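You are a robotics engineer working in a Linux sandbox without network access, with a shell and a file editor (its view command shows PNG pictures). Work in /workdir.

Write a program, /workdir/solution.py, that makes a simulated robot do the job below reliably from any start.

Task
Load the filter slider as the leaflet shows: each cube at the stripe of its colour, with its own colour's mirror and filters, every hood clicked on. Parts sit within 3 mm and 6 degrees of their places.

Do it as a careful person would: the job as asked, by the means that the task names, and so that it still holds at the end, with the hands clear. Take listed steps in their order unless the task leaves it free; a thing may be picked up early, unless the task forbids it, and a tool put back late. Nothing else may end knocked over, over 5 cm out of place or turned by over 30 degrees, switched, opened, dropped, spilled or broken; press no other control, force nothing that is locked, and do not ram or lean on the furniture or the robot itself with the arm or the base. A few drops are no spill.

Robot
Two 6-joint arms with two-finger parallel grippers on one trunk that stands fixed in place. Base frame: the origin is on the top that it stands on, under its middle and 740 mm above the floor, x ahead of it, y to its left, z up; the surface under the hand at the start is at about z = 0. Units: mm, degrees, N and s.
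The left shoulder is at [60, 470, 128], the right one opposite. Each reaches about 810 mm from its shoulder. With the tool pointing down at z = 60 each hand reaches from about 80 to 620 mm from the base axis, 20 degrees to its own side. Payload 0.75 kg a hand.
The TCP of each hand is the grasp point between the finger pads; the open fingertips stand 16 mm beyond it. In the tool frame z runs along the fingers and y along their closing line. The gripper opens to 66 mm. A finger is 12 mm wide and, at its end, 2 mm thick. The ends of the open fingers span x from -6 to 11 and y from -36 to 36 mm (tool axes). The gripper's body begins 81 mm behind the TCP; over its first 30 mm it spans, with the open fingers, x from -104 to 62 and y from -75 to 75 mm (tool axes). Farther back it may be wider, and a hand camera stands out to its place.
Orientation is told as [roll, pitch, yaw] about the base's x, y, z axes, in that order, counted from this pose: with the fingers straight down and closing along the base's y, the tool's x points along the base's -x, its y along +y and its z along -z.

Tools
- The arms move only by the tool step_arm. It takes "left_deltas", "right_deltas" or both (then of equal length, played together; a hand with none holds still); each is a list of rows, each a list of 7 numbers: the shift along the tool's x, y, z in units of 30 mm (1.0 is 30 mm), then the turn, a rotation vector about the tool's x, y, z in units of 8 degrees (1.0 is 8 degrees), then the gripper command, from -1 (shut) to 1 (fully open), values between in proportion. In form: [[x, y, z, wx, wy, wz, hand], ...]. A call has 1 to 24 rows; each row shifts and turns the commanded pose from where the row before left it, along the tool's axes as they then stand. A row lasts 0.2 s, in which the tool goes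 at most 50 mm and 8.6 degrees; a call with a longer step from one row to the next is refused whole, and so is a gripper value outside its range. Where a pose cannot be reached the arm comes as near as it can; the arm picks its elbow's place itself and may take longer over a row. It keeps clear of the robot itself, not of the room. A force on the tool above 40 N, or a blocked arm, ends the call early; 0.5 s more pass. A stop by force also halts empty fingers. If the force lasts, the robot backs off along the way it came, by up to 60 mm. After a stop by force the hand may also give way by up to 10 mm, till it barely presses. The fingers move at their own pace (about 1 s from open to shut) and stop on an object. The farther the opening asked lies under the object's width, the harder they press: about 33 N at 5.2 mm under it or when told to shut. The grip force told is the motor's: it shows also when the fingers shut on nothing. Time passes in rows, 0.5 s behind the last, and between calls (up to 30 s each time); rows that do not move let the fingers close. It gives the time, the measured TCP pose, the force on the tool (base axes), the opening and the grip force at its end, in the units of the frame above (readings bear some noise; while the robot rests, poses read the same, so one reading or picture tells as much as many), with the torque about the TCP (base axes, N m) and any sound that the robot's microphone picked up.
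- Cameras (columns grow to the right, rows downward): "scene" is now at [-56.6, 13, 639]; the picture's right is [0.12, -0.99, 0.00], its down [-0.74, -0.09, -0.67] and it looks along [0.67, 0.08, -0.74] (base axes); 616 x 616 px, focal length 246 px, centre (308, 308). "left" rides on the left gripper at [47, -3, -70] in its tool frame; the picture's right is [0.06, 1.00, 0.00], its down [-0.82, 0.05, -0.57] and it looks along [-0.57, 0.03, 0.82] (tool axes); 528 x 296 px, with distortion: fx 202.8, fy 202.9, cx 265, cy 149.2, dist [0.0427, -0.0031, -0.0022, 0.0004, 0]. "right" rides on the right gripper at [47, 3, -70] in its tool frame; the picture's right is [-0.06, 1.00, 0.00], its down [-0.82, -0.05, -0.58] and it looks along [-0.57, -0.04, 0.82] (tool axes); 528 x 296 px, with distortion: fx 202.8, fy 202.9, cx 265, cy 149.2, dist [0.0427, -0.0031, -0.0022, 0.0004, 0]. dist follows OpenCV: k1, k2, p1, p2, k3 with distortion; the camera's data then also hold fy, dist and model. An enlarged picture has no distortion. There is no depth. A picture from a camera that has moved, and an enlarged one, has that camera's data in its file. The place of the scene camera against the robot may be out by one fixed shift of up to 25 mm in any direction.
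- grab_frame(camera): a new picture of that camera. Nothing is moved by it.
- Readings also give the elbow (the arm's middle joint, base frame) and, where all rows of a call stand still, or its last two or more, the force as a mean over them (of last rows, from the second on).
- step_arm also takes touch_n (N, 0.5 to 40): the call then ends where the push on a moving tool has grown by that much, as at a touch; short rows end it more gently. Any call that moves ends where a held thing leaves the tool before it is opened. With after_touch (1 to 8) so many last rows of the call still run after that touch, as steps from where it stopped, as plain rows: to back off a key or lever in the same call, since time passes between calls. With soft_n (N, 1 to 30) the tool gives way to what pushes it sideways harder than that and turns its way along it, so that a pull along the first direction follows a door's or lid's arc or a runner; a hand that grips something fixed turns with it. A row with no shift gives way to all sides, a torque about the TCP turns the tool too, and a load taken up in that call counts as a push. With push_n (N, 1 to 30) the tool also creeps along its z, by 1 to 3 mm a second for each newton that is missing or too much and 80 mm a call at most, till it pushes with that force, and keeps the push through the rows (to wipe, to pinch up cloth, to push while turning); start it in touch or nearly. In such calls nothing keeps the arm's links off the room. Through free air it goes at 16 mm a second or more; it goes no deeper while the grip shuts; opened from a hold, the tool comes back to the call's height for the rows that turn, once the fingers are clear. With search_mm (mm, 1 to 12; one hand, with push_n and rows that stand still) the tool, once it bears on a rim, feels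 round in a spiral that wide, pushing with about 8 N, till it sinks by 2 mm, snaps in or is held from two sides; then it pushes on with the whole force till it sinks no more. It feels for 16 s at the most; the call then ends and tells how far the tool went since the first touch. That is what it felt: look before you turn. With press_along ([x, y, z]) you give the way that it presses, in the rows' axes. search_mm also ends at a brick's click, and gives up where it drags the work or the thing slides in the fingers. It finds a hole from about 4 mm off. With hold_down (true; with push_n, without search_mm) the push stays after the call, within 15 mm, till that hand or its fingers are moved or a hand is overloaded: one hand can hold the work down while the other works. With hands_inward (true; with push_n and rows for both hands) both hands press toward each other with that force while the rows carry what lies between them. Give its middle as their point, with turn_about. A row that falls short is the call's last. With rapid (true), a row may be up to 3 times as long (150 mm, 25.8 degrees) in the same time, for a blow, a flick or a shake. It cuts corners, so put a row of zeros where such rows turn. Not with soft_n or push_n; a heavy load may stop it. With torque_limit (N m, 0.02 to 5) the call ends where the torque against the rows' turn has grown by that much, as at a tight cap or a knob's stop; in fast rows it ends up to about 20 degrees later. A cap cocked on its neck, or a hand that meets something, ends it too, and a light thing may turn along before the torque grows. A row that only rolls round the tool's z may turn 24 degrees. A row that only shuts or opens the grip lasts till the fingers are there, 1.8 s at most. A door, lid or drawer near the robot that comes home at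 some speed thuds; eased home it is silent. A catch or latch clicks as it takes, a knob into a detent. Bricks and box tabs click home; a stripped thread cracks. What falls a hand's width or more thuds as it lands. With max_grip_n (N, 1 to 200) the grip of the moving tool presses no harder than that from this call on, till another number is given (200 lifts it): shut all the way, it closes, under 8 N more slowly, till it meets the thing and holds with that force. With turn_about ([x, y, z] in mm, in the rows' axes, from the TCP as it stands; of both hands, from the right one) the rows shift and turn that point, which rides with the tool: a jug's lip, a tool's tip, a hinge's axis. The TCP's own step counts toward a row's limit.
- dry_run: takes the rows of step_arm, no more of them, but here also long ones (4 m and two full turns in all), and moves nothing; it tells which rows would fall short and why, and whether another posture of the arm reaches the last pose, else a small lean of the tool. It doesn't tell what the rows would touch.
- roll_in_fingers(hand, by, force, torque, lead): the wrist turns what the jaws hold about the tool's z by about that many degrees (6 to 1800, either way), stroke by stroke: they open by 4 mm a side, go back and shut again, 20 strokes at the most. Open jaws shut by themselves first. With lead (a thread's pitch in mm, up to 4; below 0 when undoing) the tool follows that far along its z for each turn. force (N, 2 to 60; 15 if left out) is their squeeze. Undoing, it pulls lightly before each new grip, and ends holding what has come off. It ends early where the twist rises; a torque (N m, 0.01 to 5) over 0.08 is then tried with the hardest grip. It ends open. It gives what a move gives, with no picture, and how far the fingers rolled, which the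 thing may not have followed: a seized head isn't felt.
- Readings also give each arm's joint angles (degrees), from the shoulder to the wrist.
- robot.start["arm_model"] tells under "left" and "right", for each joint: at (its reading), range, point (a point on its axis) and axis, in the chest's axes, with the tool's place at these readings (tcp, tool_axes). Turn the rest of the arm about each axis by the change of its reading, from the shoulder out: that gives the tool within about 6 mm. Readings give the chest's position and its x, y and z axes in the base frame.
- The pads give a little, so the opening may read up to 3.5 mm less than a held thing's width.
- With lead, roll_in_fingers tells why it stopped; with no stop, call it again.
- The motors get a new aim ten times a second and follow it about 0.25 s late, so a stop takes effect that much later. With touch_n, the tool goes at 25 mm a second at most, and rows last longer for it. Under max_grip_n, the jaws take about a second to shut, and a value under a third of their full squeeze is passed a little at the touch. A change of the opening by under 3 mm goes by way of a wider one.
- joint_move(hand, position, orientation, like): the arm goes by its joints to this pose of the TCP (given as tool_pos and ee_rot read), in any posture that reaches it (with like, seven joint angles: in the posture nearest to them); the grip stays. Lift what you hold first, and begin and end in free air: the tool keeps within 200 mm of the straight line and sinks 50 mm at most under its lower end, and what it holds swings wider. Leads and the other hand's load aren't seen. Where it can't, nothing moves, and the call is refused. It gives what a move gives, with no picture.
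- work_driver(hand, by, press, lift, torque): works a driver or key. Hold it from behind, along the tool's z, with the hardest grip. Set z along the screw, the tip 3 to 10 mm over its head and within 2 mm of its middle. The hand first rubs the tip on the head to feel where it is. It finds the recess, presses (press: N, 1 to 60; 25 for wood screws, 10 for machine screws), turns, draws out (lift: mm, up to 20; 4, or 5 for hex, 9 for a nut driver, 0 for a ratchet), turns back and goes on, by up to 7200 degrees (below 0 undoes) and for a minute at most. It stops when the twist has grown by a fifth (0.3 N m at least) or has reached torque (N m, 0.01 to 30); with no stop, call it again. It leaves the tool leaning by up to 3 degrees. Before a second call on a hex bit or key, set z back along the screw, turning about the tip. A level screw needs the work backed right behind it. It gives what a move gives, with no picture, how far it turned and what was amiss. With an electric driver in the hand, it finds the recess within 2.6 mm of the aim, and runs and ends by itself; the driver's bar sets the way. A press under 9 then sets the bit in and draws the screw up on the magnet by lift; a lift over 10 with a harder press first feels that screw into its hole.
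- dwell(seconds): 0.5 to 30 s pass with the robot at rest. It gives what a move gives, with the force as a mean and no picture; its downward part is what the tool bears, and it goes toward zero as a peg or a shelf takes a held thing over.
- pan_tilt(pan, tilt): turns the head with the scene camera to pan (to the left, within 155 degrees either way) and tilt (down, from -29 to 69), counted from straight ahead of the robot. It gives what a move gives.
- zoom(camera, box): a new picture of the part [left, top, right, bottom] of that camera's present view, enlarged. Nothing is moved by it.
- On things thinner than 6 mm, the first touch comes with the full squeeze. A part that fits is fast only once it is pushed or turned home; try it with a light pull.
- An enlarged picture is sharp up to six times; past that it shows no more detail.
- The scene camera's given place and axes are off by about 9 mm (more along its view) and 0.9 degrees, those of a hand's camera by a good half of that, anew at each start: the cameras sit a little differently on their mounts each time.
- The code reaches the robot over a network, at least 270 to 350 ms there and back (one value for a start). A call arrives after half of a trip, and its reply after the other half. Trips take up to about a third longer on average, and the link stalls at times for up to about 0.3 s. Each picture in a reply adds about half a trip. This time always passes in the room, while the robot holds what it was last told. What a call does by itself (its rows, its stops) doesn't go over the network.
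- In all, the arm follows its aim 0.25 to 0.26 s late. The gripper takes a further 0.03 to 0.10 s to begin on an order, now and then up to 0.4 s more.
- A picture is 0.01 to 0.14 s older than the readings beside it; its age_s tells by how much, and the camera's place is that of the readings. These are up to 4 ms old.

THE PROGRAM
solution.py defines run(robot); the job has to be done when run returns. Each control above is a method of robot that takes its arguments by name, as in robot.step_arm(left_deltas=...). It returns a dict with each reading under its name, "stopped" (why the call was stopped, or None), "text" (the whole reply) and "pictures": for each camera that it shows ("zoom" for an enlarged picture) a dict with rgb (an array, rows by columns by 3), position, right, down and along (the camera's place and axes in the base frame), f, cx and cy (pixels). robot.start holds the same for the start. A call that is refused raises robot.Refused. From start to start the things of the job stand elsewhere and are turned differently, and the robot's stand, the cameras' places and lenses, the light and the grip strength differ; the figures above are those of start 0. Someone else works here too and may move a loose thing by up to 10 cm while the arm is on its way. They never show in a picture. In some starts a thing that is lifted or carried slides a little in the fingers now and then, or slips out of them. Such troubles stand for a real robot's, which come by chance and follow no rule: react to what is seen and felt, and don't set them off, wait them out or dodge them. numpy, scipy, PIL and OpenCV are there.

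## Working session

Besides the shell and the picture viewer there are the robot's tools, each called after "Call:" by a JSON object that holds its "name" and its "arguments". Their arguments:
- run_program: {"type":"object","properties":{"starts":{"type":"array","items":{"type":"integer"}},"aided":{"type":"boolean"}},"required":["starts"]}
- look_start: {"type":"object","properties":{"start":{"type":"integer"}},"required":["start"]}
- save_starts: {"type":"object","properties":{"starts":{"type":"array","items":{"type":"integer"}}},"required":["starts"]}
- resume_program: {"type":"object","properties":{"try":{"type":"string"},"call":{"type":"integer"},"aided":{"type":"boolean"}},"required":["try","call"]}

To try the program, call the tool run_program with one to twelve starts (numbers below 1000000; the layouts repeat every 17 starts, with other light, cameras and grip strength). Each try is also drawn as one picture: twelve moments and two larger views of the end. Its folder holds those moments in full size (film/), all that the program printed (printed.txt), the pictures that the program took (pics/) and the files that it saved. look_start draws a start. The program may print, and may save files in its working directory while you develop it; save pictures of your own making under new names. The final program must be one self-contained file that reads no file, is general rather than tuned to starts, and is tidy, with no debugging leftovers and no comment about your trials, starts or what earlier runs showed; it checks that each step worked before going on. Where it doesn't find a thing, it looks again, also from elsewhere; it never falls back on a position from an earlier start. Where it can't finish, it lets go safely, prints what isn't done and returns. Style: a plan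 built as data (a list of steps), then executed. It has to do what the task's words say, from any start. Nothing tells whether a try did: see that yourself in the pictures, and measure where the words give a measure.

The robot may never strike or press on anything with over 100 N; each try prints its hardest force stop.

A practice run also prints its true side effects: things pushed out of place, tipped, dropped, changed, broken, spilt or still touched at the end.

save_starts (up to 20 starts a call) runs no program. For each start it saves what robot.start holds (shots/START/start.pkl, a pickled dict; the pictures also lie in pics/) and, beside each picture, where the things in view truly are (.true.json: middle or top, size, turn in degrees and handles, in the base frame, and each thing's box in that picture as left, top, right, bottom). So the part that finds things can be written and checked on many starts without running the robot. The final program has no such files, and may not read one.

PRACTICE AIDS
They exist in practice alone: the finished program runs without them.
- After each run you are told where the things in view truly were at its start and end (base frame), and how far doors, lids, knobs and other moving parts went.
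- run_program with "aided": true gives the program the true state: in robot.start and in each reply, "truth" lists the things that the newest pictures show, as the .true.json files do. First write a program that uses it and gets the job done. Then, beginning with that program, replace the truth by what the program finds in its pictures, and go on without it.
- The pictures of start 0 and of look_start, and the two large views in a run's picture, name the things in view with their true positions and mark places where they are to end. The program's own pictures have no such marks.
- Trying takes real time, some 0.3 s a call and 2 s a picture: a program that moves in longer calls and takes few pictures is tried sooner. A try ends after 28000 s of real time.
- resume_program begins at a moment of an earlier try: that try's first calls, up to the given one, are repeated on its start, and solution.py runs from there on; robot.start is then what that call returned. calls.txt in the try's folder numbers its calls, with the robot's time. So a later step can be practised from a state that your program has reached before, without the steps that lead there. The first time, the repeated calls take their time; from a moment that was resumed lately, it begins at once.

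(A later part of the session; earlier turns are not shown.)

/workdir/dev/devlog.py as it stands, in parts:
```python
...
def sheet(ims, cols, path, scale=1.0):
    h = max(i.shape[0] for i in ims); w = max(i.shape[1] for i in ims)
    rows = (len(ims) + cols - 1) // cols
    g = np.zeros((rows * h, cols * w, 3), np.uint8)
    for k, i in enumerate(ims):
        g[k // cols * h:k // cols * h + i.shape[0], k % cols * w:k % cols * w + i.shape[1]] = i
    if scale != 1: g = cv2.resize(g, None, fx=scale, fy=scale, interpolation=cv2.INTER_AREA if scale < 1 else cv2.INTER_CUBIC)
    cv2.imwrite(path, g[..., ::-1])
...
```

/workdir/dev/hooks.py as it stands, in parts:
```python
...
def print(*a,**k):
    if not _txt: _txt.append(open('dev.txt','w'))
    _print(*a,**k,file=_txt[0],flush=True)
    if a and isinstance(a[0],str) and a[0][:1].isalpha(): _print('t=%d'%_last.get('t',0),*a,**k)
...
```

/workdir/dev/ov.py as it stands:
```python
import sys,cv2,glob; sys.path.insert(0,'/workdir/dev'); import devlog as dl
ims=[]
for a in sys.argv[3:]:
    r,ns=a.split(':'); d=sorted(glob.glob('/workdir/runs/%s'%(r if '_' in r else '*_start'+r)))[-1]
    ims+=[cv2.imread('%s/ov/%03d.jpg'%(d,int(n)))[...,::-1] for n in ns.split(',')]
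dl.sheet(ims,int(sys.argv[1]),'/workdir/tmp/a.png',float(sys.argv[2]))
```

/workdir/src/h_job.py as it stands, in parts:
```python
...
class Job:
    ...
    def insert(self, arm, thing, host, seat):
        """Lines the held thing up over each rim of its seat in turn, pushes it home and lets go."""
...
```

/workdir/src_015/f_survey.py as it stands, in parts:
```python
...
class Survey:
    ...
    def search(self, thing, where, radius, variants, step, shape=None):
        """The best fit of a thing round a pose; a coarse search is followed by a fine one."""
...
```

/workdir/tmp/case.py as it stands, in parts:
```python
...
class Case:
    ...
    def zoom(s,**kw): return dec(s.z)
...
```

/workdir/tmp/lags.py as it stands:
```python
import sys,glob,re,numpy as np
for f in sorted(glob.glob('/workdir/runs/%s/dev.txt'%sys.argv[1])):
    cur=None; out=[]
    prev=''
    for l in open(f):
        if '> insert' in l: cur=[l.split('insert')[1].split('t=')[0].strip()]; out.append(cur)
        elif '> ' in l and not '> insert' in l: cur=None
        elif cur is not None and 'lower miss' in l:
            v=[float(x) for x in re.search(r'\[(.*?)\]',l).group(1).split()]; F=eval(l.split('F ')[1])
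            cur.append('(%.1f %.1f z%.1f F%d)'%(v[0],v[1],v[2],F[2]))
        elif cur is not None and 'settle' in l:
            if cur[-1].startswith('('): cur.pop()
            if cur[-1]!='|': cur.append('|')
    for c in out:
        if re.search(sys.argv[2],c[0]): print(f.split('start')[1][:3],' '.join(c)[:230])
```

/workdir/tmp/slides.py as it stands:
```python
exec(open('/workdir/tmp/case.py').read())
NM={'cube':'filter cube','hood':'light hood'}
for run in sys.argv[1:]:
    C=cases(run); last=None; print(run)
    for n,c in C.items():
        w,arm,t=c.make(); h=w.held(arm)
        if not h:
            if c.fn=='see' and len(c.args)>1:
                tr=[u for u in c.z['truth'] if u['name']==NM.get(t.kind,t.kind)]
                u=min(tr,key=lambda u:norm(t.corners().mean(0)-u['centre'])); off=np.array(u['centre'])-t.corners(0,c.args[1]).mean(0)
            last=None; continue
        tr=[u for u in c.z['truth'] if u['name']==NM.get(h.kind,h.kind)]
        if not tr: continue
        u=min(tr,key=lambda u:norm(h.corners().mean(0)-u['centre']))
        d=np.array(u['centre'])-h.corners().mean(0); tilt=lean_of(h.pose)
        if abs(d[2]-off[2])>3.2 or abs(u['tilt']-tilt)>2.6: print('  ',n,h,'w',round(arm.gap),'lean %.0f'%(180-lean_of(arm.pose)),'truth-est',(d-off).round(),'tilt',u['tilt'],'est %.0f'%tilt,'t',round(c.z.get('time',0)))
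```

Call:
{"name": "run_program", "arguments": {"starts": [204,207,208,209,210,211,212,213], "aided": true}}

```text
start 204: the program ran to its end; ended at 1184 s after 549 calls; force stops 0; side effects: none; picture: runs/016_start204/film.png
truly, at the start (base frame, mm): filter slider middle [278.0, 113.0, 13.0], turned 126.0 degrees; filter cube middle [239.0, -243.0, 18.0], turned -38.0 degrees; mirror middle [325.0, 386.0, 27.0], turned -95.0 degrees; narrow filter middle [367.0, 322.0, 27.0], turned -95.0 degrees; wide filter middle [373.0, 382.0, 27.0], turned -95.0 degrees; filter cube middle [342.0, -312.0, 18.0], turned -153.0 degrees; mirror middle [415.0, 318.0, 27.0], turned -95.0 degrees; narrow filter middle [331.0, 446.0, 27.0], turned -95.0 degrees; wide filter middle [427.0, 437.0, 27.0], turned -95.0 degrees; filter cube middle [314.0, -72.0, 18.0], turned 155.0 degrees; mirror middle [379.0, 442.0, 27.0], turned -95.0 degrees; narrow filter middle [421.0, 377.0, 27.0], turned -95.0 degrees; wide filter middle [320.0, 327.0, 27.0], turned -95.0 degrees; light hood middle [417.0, -99.0, 19.0], turned -119.0 degrees; light hood middle [514.0, -125.0, 19.0], turned 98.0 degrees; light hood middle [571.0, -296.0, 19.0], turned 62.0 degrees
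truly, at the end (base frame, mm): filter slider middle [278.0, 113.0, 13.0], turned 126.0 degrees; filter cube middle [326.0, 36.0, 27.0], turned 126.0 degrees; mirror middle [327.0, 41.0, 37.0], turned -99.0 degrees; narrow filter middle [338.0, 21.0, 37.0], turned 36.0 degrees; wide filter middle [311.0, 25.0, 37.0], turned -54.0 degrees; filter cube middle [280.0, 99.0, 27.0], turned 126.0 degrees; mirror middle [281.0, 104.0, 37.0], turned -99.0 degrees; narrow filter middle [292.0, 84.0, 37.0], turned 37.0 degrees; filter cube middle [234.0, 161.0, 27.0], turned 126.0 degrees; mirror middle [235.0, 166.0, 37.0], turned -99.0 degrees; wide filter middle [220.0, 150.0, 37.0], turned -53.0 degrees; light hood middle [234.0, 161.0, 58.0], turned -54.0 degrees; light hood middle [280.0, 99.0, 58.0], turned -144.0 degrees; light hood middle [326.0, 36.0, 58.0], turned 126.0 degrees; optics holder middle [373.0, 382.0, 9.0], turned -96.0 degrees

start 207: the program ran to its end; ended at 1110 s after 533 calls; force stops 0; side effects: none; picture: runs/016_start207/film.png
truly, at the start (base frame, mm): filter slider middle [222.0, 9.0, 13.0], turned -60.0 degrees; filter cube middle [186.0, -336.0, 18.0], turned 15.0 degrees; mirror middle [280.0, 255.0, 27.0], turned -59.0 degrees; narrow filter middle [352.0, 228.0, 27.0], turned -59.0 degrees; wide filter middle [321.0, 280.0, 27.0], turned -59.0 degrees; filter cube middle [291.0, -384.0, 18.0], turned 156.0 degrees; mirror middle [393.0, 253.0, 27.0], turned -59.0 degrees; narrow filter middle [249.0, 307.0, 27.0], turned -59.0 degrees; wide filter middle [331.0, 356.0, 27.0], turned -59.0 degrees; filter cube middle [205.0, -190.0, 18.0], turned 179.0 degrees; mirror middle [290.0, 331.0, 27.0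], turned -59.0 degrees; narrow filter middle [362.0, 304.0, 27.0], turned -59.0 degrees; wide filter middle [310.0, 204.0, 27.0], turned -59.0 degrees; light hood middle [415.0, -174.0, 19.0], turned -155.0 degrees; light hood middle [387.0, -318.0, 19.0], turned 124.0 degrees; light hood middle [518.0, -347.0, 19.0], turned -118.0 degrees
truly, at the end (base frame, mm): filter slider middle [222.0, 9.0, 13.0], turned -60.0 degrees; filter cube middle [181.0, 91.0, 27.0], turned -60.0 degrees; narrow filter middle [172.0, 108.0, 37.0], turned -149.0 degrees; wide filter middle [197.0, 101.0, 37.0], turned 121.0 degrees; filter cube middle [221.0, 24.0, 27.0], turned -59.0 degrees; mirror middle [219.0, 19.0, 37.0], turned 76.0 degrees; wide filter middle [237.0, 33.0, 37.0], turned 121.0 degrees; filter cube middle [260.0, -44.0, 27.0], turned -60.0 degrees; narrow filter middle [251.0, -28.0, 37.0], turned -149.0 degrees; light hood middle [260.0, -44.0, 58.0], turned 120.0 degrees; light hood middle [221.0, 24.0, 58.0], turned 31.0 degrees; light hood middle [181.0, 91.0, 58.0], turned 120.0 degrees; optics holder middle [321.0, 280.0, 9.0], turned -59.0 degrees
t=63 red cube: the red cube does not show where it was expected

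start 208: the program ran to its end; ended at 1163 s after 550 calls; force stops 0; side effects: none; picture: runs/016_start208/film.png
truly, at the start (base frame, mm): filter slider middle [149.0, 115.0, 13.0], turned 99.0 degrees; filter cube middle [167.0, -105.0, 18.0], turned -35.0 degrees; mirror middle [292.0, 312.0, 27.0], turned -100.0 degrees; narrow filter middle [329.0, 244.0, 27.0], turned -100.0 degrees; wide filter middle [340.0, 303.0, 27.0], turned -100.0 degrees; filter cube middle [144.0, -308.0, 18.0], turned 25.0 degrees; mirror middle [376.0, 236.0, 27.0], turned -100.0 degrees; narrow filter middle [303.0, 371.0, 27.0], turned -100.0 degrees; wide filter middle [398.0, 354.0, 27.0], turned -100.0 degrees; filter cube middle [263.0, -127.0, 18.0], turned -159.0 degrees; mirror middle [350.0, 362.0, 27.0], turned -100.0 degrees; narrow filter middle [387.0, 295.0, 27.0], turned -100.0 degrees; wide filter middle [281.0, 253.0, 27.0], turned -100.0 degrees; light hood middle [338.0, 6.0, 19.0], turned 55.0 degrees; light hood middle [368.0, -120.0, 19.0], turned -72.0 degrees; light hood middle [410.0, -203.0, 19.0], turned -4.0 degrees
truly, at the end (base frame, mm): filter slider middle [149.0, 115.0, 13.0], turned 99.0 degrees; filter cube middle [157.0, 25.0, 27.0], turned 99.0 degrees; wide filter middle [139.0, 22.0, 37.0], turned -81.0 degrees; filter cube middle [144.0, 102.0, 27.0], turned 99.0 degrees; mirror middle [147.0, 106.0, 37.0], turned -125.0 degrees; wide filter middle [126.0, 99.0, 37.0], turned -81.0 degrees; filter cube middle [132.0, 178.0, 27.0], turned 99.0 degrees; mirror middle [135.0, 182.0, 37.0], turned -126.0 degrees; narrow filter middle [135.0, 160.0, 37.0], turned 9.0 degrees; light hood middle [132.0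, 178.0, 58.0], turned 99.0 degrees; light hood middle [144.0, 102.0, 58.0], turned 9.0 degrees; light hood middle [157.0, 25.0, 58.0], turned 9.0 degrees; optics holder middle [339.0, 303.0, 9.0], turned -100.0 degrees
t=230 green cube: the green cube does not show where it was expected

start 209: the program ran to its end; ended at 1490 s after 695 calls; force stops 0; side effects: none; picture: runs/016_start209/film.png
truly, at the start (base frame, mm): filter slider middle [354.0, 107.0, 13.0], turned -90.0 degrees; filter cube middle [309.0, -226.0, 18.0], turned 7.0 degrees; mirror middle [289.0, 386.0, 27.0], turned -97.0 degrees; narrow filter middle [330.0, 320.0, 27.0], turned -97.0 degrees; wide filter middle [337.0, 380.0, 27.0], turned -97.0 degrees; filter cube middle [297.0, -349.0, 18.0], turned 49.0 degrees; mirror middle [378.0, 315.0, 27.0], turned -97.0 degrees; narrow filter middle [296.0, 445.0, 27.0], turned -97.0 degrees; wide filter middle [392.0, 434.0, 27.0], turned -97.0 degrees; filter cube middle [324.0, -112.0, 18.0], turned 163.0 degrees; mirror middle [344.0, 440.0, 27.0], turned -97.0 degrees; narrow filter middle [385.0, 374.0, 27.0], turned -97.0 degrees; wide filter middle [282.0, 326.0, 27.0], turned -97.0 degrees; light hood middle [506.0, -110.0, 19.0], turned -23.0 degrees; light hood middle [594.0, -197.0, 19.0], turned -82.0 degrees; light hood middle [543.0, -358.0, 19.0], turned 81.0 degrees
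truly, at the end (base frame, mm): filter slider middle [354.0, 107.0, 13.0], turned -90.0 degrees; filter cube middle [360.0, 198.0, 27.0], turned -90.0 degrees; narrow filter middle [359.0, 217.0, 37.0], turned -180.0 degrees; wide filter middle [379.0, 198.0, 37.0], turned 90.0 degrees; filter cube middle [360.0, 120.0, 27.0], turned -89.0 degrees; mirror middle [357.0, 116.0, 37.0], turned 45.0 degrees; wide filter middle [379.0, 120.0, 37.0], turned 91.0 degrees; filter cube middle [361.0, 43.0, 27.0], turned -89.0 degrees; mirror middle [357.0, 39.0, 37.0], turned 45.0 degrees; narrow filter middle [360.0, 61.0, 37.0], turned -180.0 degrees; light hood middle [361.0, 43.0, 58.0], turned -179.0 degrees; light hood middle [360.0, 120.0, 58.0], turned 91.0 degrees; light hood middle [360.0, 198.0, 58.0], turned -89.0 degrees; optics holder middle [336.0, 380.0, 9.0], turned -97.0 degrees
t=1101 red hood: the left arm was stopped: stopped in row 10 (left hand): the held thing left the tool; the commanded pose is now the measured one

start 210: the program ran to its end; ended at 1395 s after 642 calls; force stops 0; side effects: none; picture: runs/016_start210/film.png
truly, at the start (base frame, mm): filter slider middle [190.0, 166.0, 13.0], turned -91.0 degrees; filter cube middle [253.0, -207.0, 18.0], turned -16.0 degrees; mirror middle [206.0, 425.0, 27.0], turned -93.0 degrees; narrow filter middle [251.0, 363.0, 27.0], turned -93.0 degrees; wide filter middle [254.0, 423.0, 27.0], turned -93.0 degrees; filter cube middle [389.0, -288.0, 18.0], turned -176.0 degrees; mirror middle [299.0, 361.0, 27.0], turned -93.0 degrees; narrow filter middle [209.0, 485.0, 27.0], turned -93.0 degrees; wide filter middle [305.0, 481.0, 27.0], turned -93.0 degrees; filter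 cube middle [201.0, -42.0, 18.0], turned 157.0 degrees; mirror middle [257.0, 483.0, 27.0], turned -93.0 degrees; narrow filter middle [302.0, 421.0, 27.0], turned -93.0 degrees; wide filter middle [203.0, 365.0, 27.0], turned -93.0 degrees; light hood middle [338.0, -81.0, 19.0], turned 77.0 degrees; light hood middle [432.0, -54.0, 19.0], turned -25.0 degrees; light hood middle [356.0, -173.0, 19.0], turned 48.0 degrees
truly, at the end (base frame, mm): filter slider middle [190.0, 165.0, 13.0], turned -91.0 degrees; filter cube middle [198.0, 256.0, 27.0], turned -91.0 degrees; filter cube middle [196.0, 178.0, 27.0], turned -91.0 degrees; filter cube middle [194.0, 100.0, 27.0], turned -91.0 degrees; light hood middle [194.0, 100.0, 58.0], turned -91.0 degrees; light hood middle [196.0, 178.0, 58.0], turned 179.0 degrees; light hood middle [198.0, 256.0, 58.0], turned -92.0 degrees; optics holder middle [254.0, 423.0, 9.0], turned -93.0 degrees; leaflet middle [457.0, 265.0, 133.0], turned -92.0 degrees
t=125 green cube: the green cube does not show where it was expected

start 211: the program ran to its end; ended at 1385 s after 632 calls; force stops 0; side effects: none; picture: runs/016_start211/film.png
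truly, at the start (base frame, mm): filter slider middle [209.0, 116.0, 13.0], turned -94.0 degrees; filter cube middle [109.0, -152.0, 18.0], turned -64.0 degrees; mirror middle [244.0, 408.0, 27.0], turned -78.0 degrees; narrow filter middle [304.0, 360.0, 27.0], turned -78.0 degrees; wide filter middle [291.0, 418.0, 27.0], turned -78.0 degrees; filter cube middle [98.0, -311.0, 18.0], turned -120.0 degrees; mirror middle [351.0, 370.0, 27.0], turned -78.0 degrees; narrow filter middle [232.0, 467.0, 27.0], turned -78.0 degrees; wide filter middle [326.0, 487.0, 27.0], turned -78.0 degrees; filter cube middle [315.0, 46.0, 18.0], turned 154.0 degrees; mirror middle [279.0, 477.0, 27.0], turned -78.0 degrees; narrow filter middle [338.0, 428.0, 27.0], turned -78.0 degrees; wide filter middle [257.0, 349.0, 27.0], turned -78.0 degrees; light hood middle [342.0, -39.0, 19.0], turned -98.0 degrees; light hood middle [458.0, -122.0, 19.0], turned 10.0 degrees; light hood middle [331.0, -205.0, 19.0], turned -176.0 degrees
truly, at the end (base frame, mm): filter slider middle [209.0, 116.0, 13.0], turned -94.0 degrees; filter cube middle [221.0, 206.0, 27.0], turned -94.0 degrees; filter cube middle [216.0, 128.0, 27.0], turned -94.0 degrees; mirror middle [212.0, 125.0, 37.0], turned 41.0 degrees; wide filter middle [235.0, 127.0, 37.0], turned 86.0 degrees; filter cube middle [211.0, 51.0, 27.0], turned -93.0 degrees; narrow filter middle [212.0, 70.0, 37.0], turned 177.0 degrees; light hood middle [211.0, 51.0, 58.0], turned 86.0 degrees; light hood middle [216.0, 128.0, 58.0], turned -94.0 degrees; light hood middle [221.0, 206.0, 58.0], turned 86.0 degrees; optics holder middle [291.0, 418.0, 9.0], turned -78.0 degrees

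start 212: the program ran to its end; ended at 994 s after 480 calls; force stops 0; side effects: none; picture: runs/016_start212/film.png
truly, at the start (base frame, mm): filter slider middle [288.0, -10.0, 13.0], turned 18.0 degrees; filter cube middle [236.0, -344.0, 18.0], turned 151.0 degrees; mirror middle [395.0, 265.0, 27.0], turned -114.0 degrees; narrow filter middle [414.0, 191.0, 27.0], turned -114.0 degrees; wide filter middle [438.0, 246.0, 27.0], turned -114.0 degrees; filter cube middle [257.0, -488.0, 18.0], turned 103.0 degrees; mirror middle [458.0, 171.0, 27.0], turned -114.0 degrees; narrow filter middle [419.0, 320.0, 27.0], turned -114.0 degrees; wide filter middle [507.0, 281.0, 27.0], turned -114.0 degrees; filter cube middle [177.0, -204.0, 18.0], turned 53.0 degrees; mirror middle [463.0, 301.0, 27.0], turned -114.0 degrees; narrow filter middle [482.0, 226.0, 27.0], turned -114.0 degrees; wide filter middle [370.0, 211.0, 27.0], turned -114.0 degrees; light hood middle [533.0, -93.0, 19.0], turned 94.0 degrees; light hood middle [468.0, -289.0, 19.0], turned -90.0 degrees; light hood middle [451.0, -406.0, 19.0], turned -45.0 degrees
truly, at the end (base frame, mm): filter slider middle [288.0, -10.0, 13.0], turned 18.0 degrees; filter cube middle [200.0, -32.0, 27.0], turned 18.0 degrees; mirror middle [204.0, -34.0, 37.0], turned 153.0 degrees; narrow filter middle [182.0, -37.0, 37.0], turned -72.0 degrees; wide filter middle [194.0, -14.0, 37.0], turned -163.0 degrees; filter cube middle [274.0, -8.0, 27.0], turned 18.0 degrees; mirror middle [278.0, -10.0, 37.0], turned 153.0 degrees; narrow filter middle [256.0, -14.0, 37.0], turned -73.0 degrees; wide filter middle [269.0, 10.0, 37.0], turned -162.0 degrees; filter cube middle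 [348.0, 16.0, 27.0], turned 18.0 degrees; narrow filter middle [331.0, 10.0, 37.0], turned -73.0 degrees; wide filter middle [343.0, 33.0, 37.0], turned -162.0 degrees; light hood middle [348.0, 16.0, 58.0], turned 107.0 degrees; light hood middle [274.0, -8.0, 58.0], turned -162.0 degrees; light hood middle [200.0, -32.0, 58.0], turned -72.0 degrees; optics holder middle [438.0, 246.0, 9.0], turned -114.0 degrees

start 213: the program ran to its end; ended at 1248 s after 621 calls; force stops 0; side effects: none; picture: runs/016_start213/film.png
truly, at the start (base frame, mm): filter slider middle [305.0, 81.0, 13.0], turned -1.0 degrees; filter cube middle [315.0, -271.0, 18.0], turned -15.0 degrees; mirror middle [171.0, 313.0, 27.0], turned -97.0 degrees; narrow filter middle [211.0, 247.0, 27.0], turned -97.0 degrees; wide filter middle [218.0, 307.0, 27.0], turned -97.0 degrees; filter cube middle [329.0, -449.0, 18.0], turned 33.0 degrees; mirror middle [259.0, 241.0, 27.0], turned -97.0 degrees; narrow filter middle [178.0, 372.0, 27.0], turned -97.0 degrees; wide filter middle [274.0, 360.0, 27.0], turned -97.0 degrees; filter cube middle [402.0, -33.0, 18.0], turned -157.0 degrees; mirror middle [226.0, 366.0, 27.0], turned -97.0 degrees; narrow filter middle [266.0, 301.0, 27.0], turned -97.0 degrees; wide filter middle [163.0, 253.0, 27.0], turned -97.0 degrees; light hood middle [299.0, -63.0, 19.0], turned 8.0 degrees; light hood middle [458.0, -207.0, 19.0], turned 56.0 degrees; light hood middle [497.0, -348.0, 19.0], turned -114.0 degrees
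truly, at the end (base frame, mm): filter slider middle [305.0, 80.0, 13.0], turned -1.0 degrees; filter cube middle [215.0, 87.0, 27.0], turned 0.0 degrees; filter cube middle [293.0, 86.0, 27.0], turned 0.0 degrees; wide filter middle [293.0, 105.0, 37.0], turned 180.0 degrees; filter cube middle [371.0, 86.0, 27.0], turned -1.0 degrees; light hood middle [371.0, 86.0, 58.0], turned 0.0 degrees; light hood middle [293.0, 86.0, 58.0], turned 0.0 degrees; light hood middle [215.0, 87.0, 58.0], turned -180.0 degrees; optics holder middle [218.0, 307.0, 9.0], turned -97.0 degrees
t=65 red cube: the red cube does not show where it was expected
```

```bash
cd /workdir; ls pics runs/00[1-3]*/pics | head -40; grep -B14 -A10 "left the tool" runs/016_start209/dev.txt | cut -c1-260; python tmp/slides.py 016_start209 | tail -8
```

```text
pics:

runs/002_start6/pics:
000_left.json
000_left.png
000_right.json
000_right.png
000_scene.json
000_scene.png
001_zoom.json
001_zoom.png
002_zoom.json
002_zoom.png
003_zoom.json
003_zoom.png
004_zoom.json
004_zoom.png
005_zoom.json
005_zoom.png
006_zoom.json
006_zoom.png
007_zoom.json
007_zoom.png
008_zoom.json
008_zoom.png
009_zoom.json
009_zoom.png
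010_zoom.json
010_zoom.png
011_zoom.json
011_zoom.png
012_zoom.json
012_zoom.png
014_zoom.json
014_zoom.png
015_zoom.json
015_zoom.png
016_zoom.json
016_zoom.png

      131 see hood 214/214 t 1022 gap 66.0 F [17.3, 13.6, -0.3]
       settle True 1s [ 0.27  0.57 -0.23 -0.23 -0.02 -0.01]
      132 see hood 214/214 t 1025 gap 66.0 F [2.3, 0.4, 4.3]
       settle True 0s [-0.64 -0.26  0.29  0.15 -0.08 -0.09]
     held 133 held 207/214 [-0.33 -0.05 -0.37 -0.29 -0.32 -0.1 ] gap 55.3 offsets [-0.49  0.35  0.   -0.36  0.05  1.24]
  > lay right hood  t=1033
       lower miss [-0.26  0.84 -0.77 -0.08 -0.09  0.1 ] t 1057 gap 55.3 F [0.9, 0.5, 2.3]
       lower miss [0.07 0.86 0.41 0.11 0.01 0.03] t 1059 gap 55.3 F [1.4, 7.5, 7.7]
  > take left hood lean 0 w 56 t=1065
      134 see hood 212/214 t 1084 gap 65.8 F [-5.0, 14.7, -3.2]
      135 see hood 212/214 t 1087 gap 65.8 F [-0.5, 0.5, 3.7]
       settle True 3s [-0.46 -0.07  1.16 -0.13  0.21 -0.16]
      136 see hood 210/214 t 1092 gap 65.8 F [-0.6, 1.2, -5.3]
       settle True 1s [-0.73 -0.46 -0.98  0.21  0.04  0.04]
red hood: the left arm was stopped: stopped in row 10 (left hand): the held thing left the tool; the commanded pose is now the measured one
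  > regroup t=1101
     map [('slider', [359.0, 117.0, 0.0]), ('rack', [341.0, 377.0, 0.0]), ('leaflet', [589.0, 61.0, 0.0]), ('hood', [546.0, -362.0, 0.0]), ('hood', [597.0, -202.0, 0.0]), ('hood', [230.0, 4.0, 0.0])]
  > take left hood lean 0 w 56 t=1110
      137 see hood 237/245 t 1131 gap 65.7 F [-6.3, 13.9, -2.1]
      138 see hood 207/214 t 1134 gap 65.7 F [0.2, -1.1, 3.7]
       settle True 0s [ 0.84 -0.49  1.44  0.    0.29  0.15]
      139 see hood 209/214 t 1137 gap 65.7 F [3.2, -10.2, -2.5]
       settle True 1s [-0.15  0.25 -0.8   0.06  0.03  0.24]
     held 140 held 186/214 [ 0.09  0.23 -0.35 -0.38 -0.03  0.18] gap 55.1 offsets [ 0.03  0.27 -0.08 -0.66 -1.75 -1.99]
  > insert left hood red cube  t=1146
016_start209
   5 red cube w 55 lean 16 truth-est [-2.  1. -8.] tilt 3 est 0 t 0
```

```bash
cd /workdir && ls runs | head -20; python - <<'E'
import cv2,glob,sys
sys.path.insert(0,'dev'); import devlog as dl
ims=[cv2.imread(f)[...,::-1] for f in sorted(glob.glob('runs/002_start6/pics/*zoom.png'))[:15]]
dl.sheet(ims,5,'tmp/a.png',0.45)
E
```

```text
002_start6
003_start6
004_start6
005_start1
005_start10
005_start2
005_start4
006_start14
006_start6
007_start2
007_start3
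008_start2
009_start11
009_start2
009_start3
009_start4
010_start3
010_start4
011_start11
011_start2
```

View /workdir/tmp/a.png

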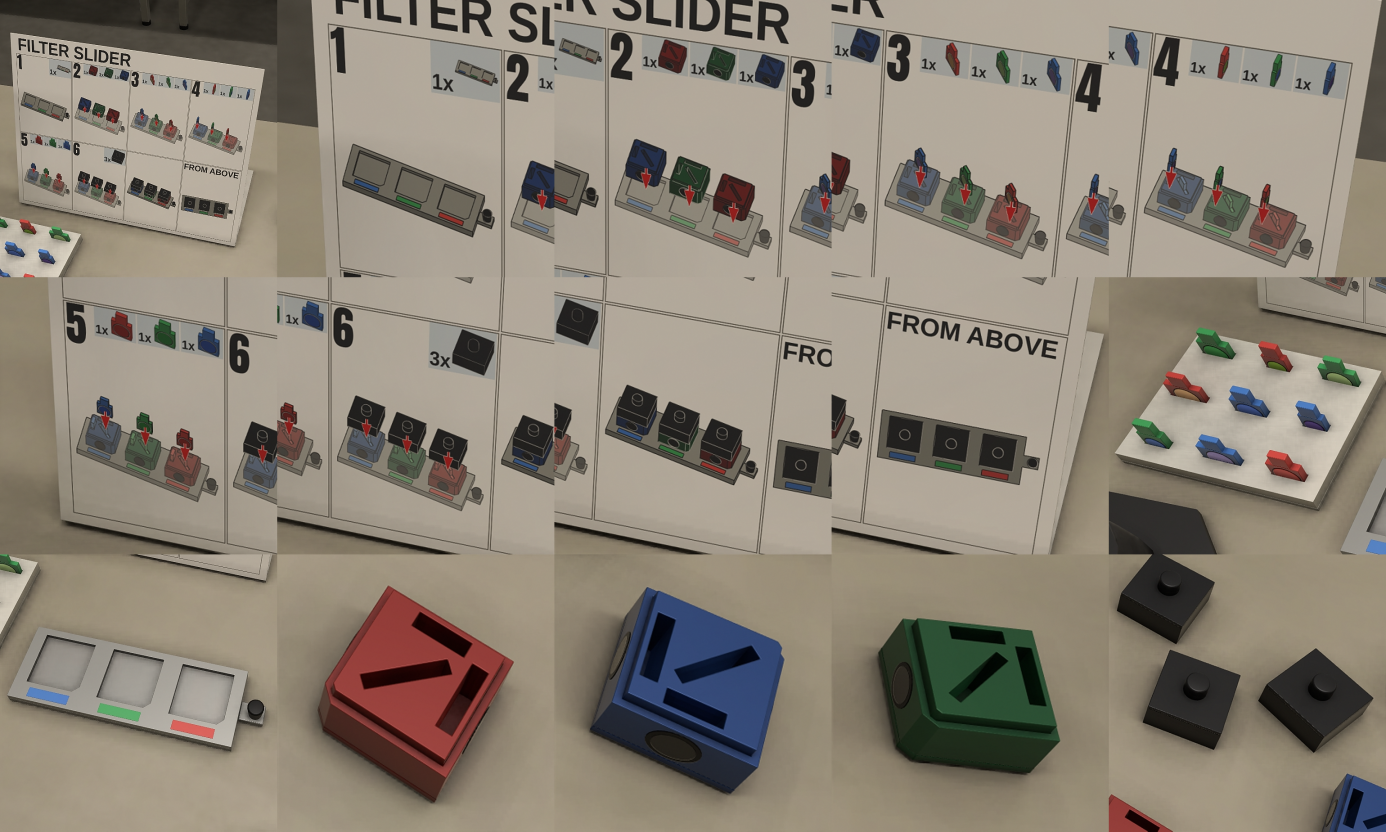

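```bash
cd /workdir && python tmp/lags.py '016*' '.' | sed 's/left //;s/right //;s/ cube//' | awk '{n=gsub(/\|/,"|")} (n>1 && $2!="hood") || n>2 {print}' | cut -c1-220; python tmp/lags.py '016*' '.' | wc -l; grep -h "SEAT" runs/016*/dev.txt | python -c "
import sys,re,numpy as np
L=[l for l in sys.stdin]; print(len(L),sum('None' in l[:14] for l in L))
V=np.array([[float(x) for x in re.search(r'\[(.*?)\]',l).group(1).split()] for l in L if '[' in l]); print(np.abs(V).max(0)); 
print([l for l in L if '[' not in l or np.abs(np.array([float(x) for x in re.search(r'\[(.*?)\]',l).group(1).split()])/[2,2,1.8,4,4,4]).max()>.7])"; head -c 900 shots/0/pics/000_scene.true.json
```

```text
204 blue mirror blue | (-0.8 -0.8 z5.2 F7) | (-0.2 -0.1 z1.0 F0) (0.9 0.4 z-0.4 F0) (0.1 0.0 z1.0 F5)
207 hood green | (0.7 -0.6 z-1.9 F-1) | (-1.7 0.8 z5.0 F6) | (-0.5 0.6 z1.4 F4) (-0.2 0.6 z4.1 F2) (-0.3 0.3 z6.0 F9)
209 green slider | (0.4 0.8 z5.5 F4) | (1.8 1.6 z6.2 F11) | (-0.1 0.5 z1.7 F4) (0.3 0.2 z1.1 F2)
209 red narrow filter red | (0.1 -0.6 z4.4 F10) | (0.1 -0.8 z1.5 F5) (-0.7 1.2 z-2.7 F0) (-0.2 0.1 z0.6 F4)
209 blue narrow filter blue | (1.7 -2.2 z7.6 F14) | (0.4 -0.9 z0.9 F4) (0.8 -1.0 z0.5 F5) (-0.5 0.1 z3.1 F9)
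209 red wide filter red | (0.9 0.7 z4.4 F9) | (0.8 0.5 z1.2 F0) (0.9 0.7 z2.7 F2) (-0.3 -0.2 z1.2 F2)
209 hood red | (-0.1 -0.8 z-2.4 F2) | (2.5 1.3 z7.0 F5) | (1.0 0.1 z1.9 F4) (0.7 0.6 z3.5 F5)
210 blue mirror blue | (0.1 1.2 z1.0 F6) (1.8 8.5 z9.4 F20) | (0.9 0.9 z0.4 F3) (1.6 4.4 z2.7 F5) (1.2 5.5 z8.3 F26)
210 blue narrow filter blue | (1.7 -1.8 z5.0 F15) | (0.5 -0.6 z1.2 F4) (1.0 -0.8 z0.4 F3) (0.1 -0.3 z1.0 F5)
211 blue slider | (0.2 0.5 z4.1 F15) | (0.2 -0.4 z0.1 F8) (-0.1 0.4 z0.2 F6)
211 blue mirror blue | (0.6 3.0 z6.2 F17) | (-0.1 1.3 z5.3 F12) | (-0.1 0.3 z0.9 F1) (0.3 0.4 z0.2 F3) (0.8 0.2 z1.7 F6)
213 red slider | (0.3 -0.2 z4.6 F5) | (1.2 -3.0 z6.2 F8) | (-0.0 -0.5 z2.3 F2) (0.3 0.1 z1.0 F-1)
213 hood green | (0.2 -0.0 z0.4 F3) | (1.0 -1.1 z4.4 F9) | (0.3 -0.9 z1.5 F4) (-0.3 -0.1 z3.1 F2)
120
121 1
[0.93 0.63 0.83 0.7  1.5  1.07]
['     SEAT None False 45/91 vs 44/88\n']
{"time_s": 0.0, "things": [{"name": "filter slider", "centre": [278.0, 113.0, 13.0], "size": [266.0, 84.0, 26.0], "yaw": 126.0, "tilt": 0, "foot_top_z": [0.0, 26.0], "box": [240, 336, 331, 396]}, {"name": "filter cube", "centre": [239.0, -243.0, 18.0], "size": [56.0, 56.0, 36.0], "yaw": -38.0, "tilt": 0, "foot_top_z": [0.0, 36.0], "box": [397, 376, 428, 409]}, {"name": "mirror", "centre": [326.0, 386.0, 27.0], "size": [34.0, 5.0, 44.0], "yaw": -95.0, "tilt": 0, "foot_top_z": [5.0, 49.0], "box": [193, 334, 205, 342]}, {"name": "narrow filter", "centre": [368.0, 322.0, 27.0], "size": [22.0, 6.0, 44.0], "yaw": -95.0, "tilt": 0, "foot_top_z": [5.0, 49.0], "box": [220, 325, 228, 333]}, {"name": "wide filter", "centre": [373.0, 382.0, 27.0], "size": [29.0, 6.0, 44.0], "yaw": -95.0, "tilt": 0, "foot_top_z": [5.0, 49.0], "box": [201, 321, 212, 330]}, {"name": "filter cube", "centre": [342.0, -31
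```

```bash
cd /workdir && python tmp/slides.py 016_start204 016_start207 016_start208 016_start210 016_start211 016_start212 016_start213 | cut -c1-100 | head -70; grep -h "HELD" runs/016*/dev.txt | awk '{print}' | python -c "
import sys,re
for l in sys.stdin:
    v=[float(x) for x in re.search(r'\[(.*?)\]',l).group(1).split()]
    if max(map(abs,v))>3: print(l.strip())"
```

```text
016_start204
016_start207
   101 green wide filter w 5 lean 1 truth-est [ 2.  0. -4.] tilt 0 est 1 t 0
   144 hood w 55 lean 8 truth-est [-4. -5. -4.] tilt 2 est 1 t 0
016_start208
016_start210
   63 blue mirror w 15 lean 24 truth-est [ 1. -1.  5.] tilt 1 est 1 t 0
   64 blue mirror w 15 lean 24 truth-est [-1.  2.  4.] tilt 7 est 1 t 0
   65 blue mirror w 15 lean 24 truth-est [-0.  2.  4.] tilt 7 est 1 t 0
   66 blue mirror w 15 lean 24 truth-est [-1.  1.  5.] tilt 7 est 1 t 0
016_start211
   67 blue mirror w 4 lean 2 truth-est [1. 1. 1.] tilt 3 est 0 t 0
   68 blue mirror w 4 lean 2 truth-est [0. 1. 1.] tilt 3 est 0 t 0
016_start212
   122 hood w 55 lean 17 truth-est [-0. -1. -5.] tilt 1 est 1 t 0
   139 hood w 55 lean 1 truth-est [ 1. -1. -3.] tilt 1 est 0 t 0
016_start213
   11 red cube w 55 lean 0 truth-est [ 1. -1. -4.] tilt 0 est 0 t 0
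   148 hood w 55 lean 0 truth-est [ 2. -1. -4.] tilt 0 est 0 t 0
   161 hood w 55 lean 8 truth-est [1. 6. 3.] tilt 2 est 0 t 0
HELD change [-0.61 -0.39 -7.4  -0.78 -1.21  0.12] 296/373 vs 182/377
HELD change [-0.7   0.08 -0.08  0.72  3.02 -0.14] None
```

```bash
cd /workdir && grep -A32 "take.*blue mirror" runs/016_start210/dev.txt | cut -c1-150; python dev/ov.py 3 0.66 210:58,59,60,62,63,65
```

```text
  > take left blue mirror lean 24 w 16 t=494
      56 see blue mirror 214/242 118/144 t 501 gap 30.1 F [-6.3, 1.1, -3.3]
      57 see blue mirror 17/17 102/106 t 504 gap 30.1 F [0.6, -0.6, 5.1]
       settle True 0s [-0.64  0.21  0.48  0.16 -0.07 -0.14]
      58 see blue mirror 18/18 116/128 t 506 gap 30.1 F [2.7, -0.9, 4.1]
       settle True 0s [ 0.54 -0.35 -0.27 -0.22  0.01  0.29]
     held 59 held 58/59 [-0.05 -0.47 -0.33 -0.77 -0.01  0.27] gap 15.0 offsets [ 0.44 -0.25  0.47 -2.57 -0.82  3.06]
  > insert left blue mirror blue cube  t=513
      60 see blue cube 392/415 178/211 60/60 t 533 gap 15.0 F [0.7, -0.2, 5.1]
      61 see blue cube 6/6 68/79 61/61 t 537 gap 15.0 F [-0.4, -0.3, 3.4]
       lower miss [ 0.05  0.46  0.56  0.04 -0.1   0.07] t 540 gap 15.0 F [-1.9, -0.9, 4.3]
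       settle True 0s [ 0.05  0.46  0.56  0.04 -0.1   0.07]
      62 see blue cube 6/6 67/79 61/61 t 540 gap 15.0 F [-1.9, -0.9, 4.3]
       lower miss [ 0.09  1.22  0.96 -0.03  0.23 -0.36] t 544 gap 15.0 F [-3.5, 2.6, 6.2]
      63 see blue cube 7/7 66/77 42/42 t 544 gap 15.0 F [-3.5, 2.6, 6.2]
       lower miss [ 1.83  8.47  9.43  1.76 -0.26 -0.05] t 547 gap 15.0 F [-3.2, 2.9, 20.5]
       lower miss [-0.63  0.07 -1.64 -0.15 -0.02  0.25] t 549 gap 15.0 F [2.4, -1.2, -6.6]
       settle True 1s [-0.27  0.28 -1.15 -0.15 -0.02  0.25]
      64 see blue cube 6/6 81/84 60/61 t 550 gap 15.0 F [0.0, 2.1, -5.6]
       settle True 4s [-0.02 -0.51 -0.46  0.12 -0.24 -0.24]
      65 see blue cube 7/7 77/84 59/61 t 554 gap 15.0 F [-0.7, 0.8, -4.5]
       lower miss [ 0.87  0.93  0.36  0.03  0.29 -0.46] t 558 gap 15.0 F [0.1, -2.3, 3.3]
      66 see blue cube 5/6 74/79 40/40 t 558 gap 15.0 F [0.1, -2.3, 3.3]
       lower miss [ 1.6   4.37  2.73  0.67 -0.16 -0.02] t 561 gap 15.0 F [0.7, -1.8, 5.2]
       lower miss [ 1.23  5.52  8.33  1.37 -0.2  -0.16] t 564 gap 15.0 F [-7.4, 12.5, 26.6]
  > inspect blue mirror t=570
     SEAT [-0.09  0.09 -0.14 -0.28 -0.01 -0.08] False 99/145 vs 53/82
      67 see_seated blue mirror 53/82 t 574 gap 66.2 F [-4.2, 4.8, -3.5]
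  > do narrow filter red t=574
  > take left red narrow filter lean 0 w 6 t=574
      68 see red narrow filter 640/715 143/166 t 591 gap 22.6 F [0.1, 0.4, -4.1]
      69 see red narrow filter 110/131 148/164 t 594 gap 22.6 F [0.5, -1.0, 4.6]
       settle True 0s [-0.63  0.06  0.01 -0.   -0.07  0.5 ]
```

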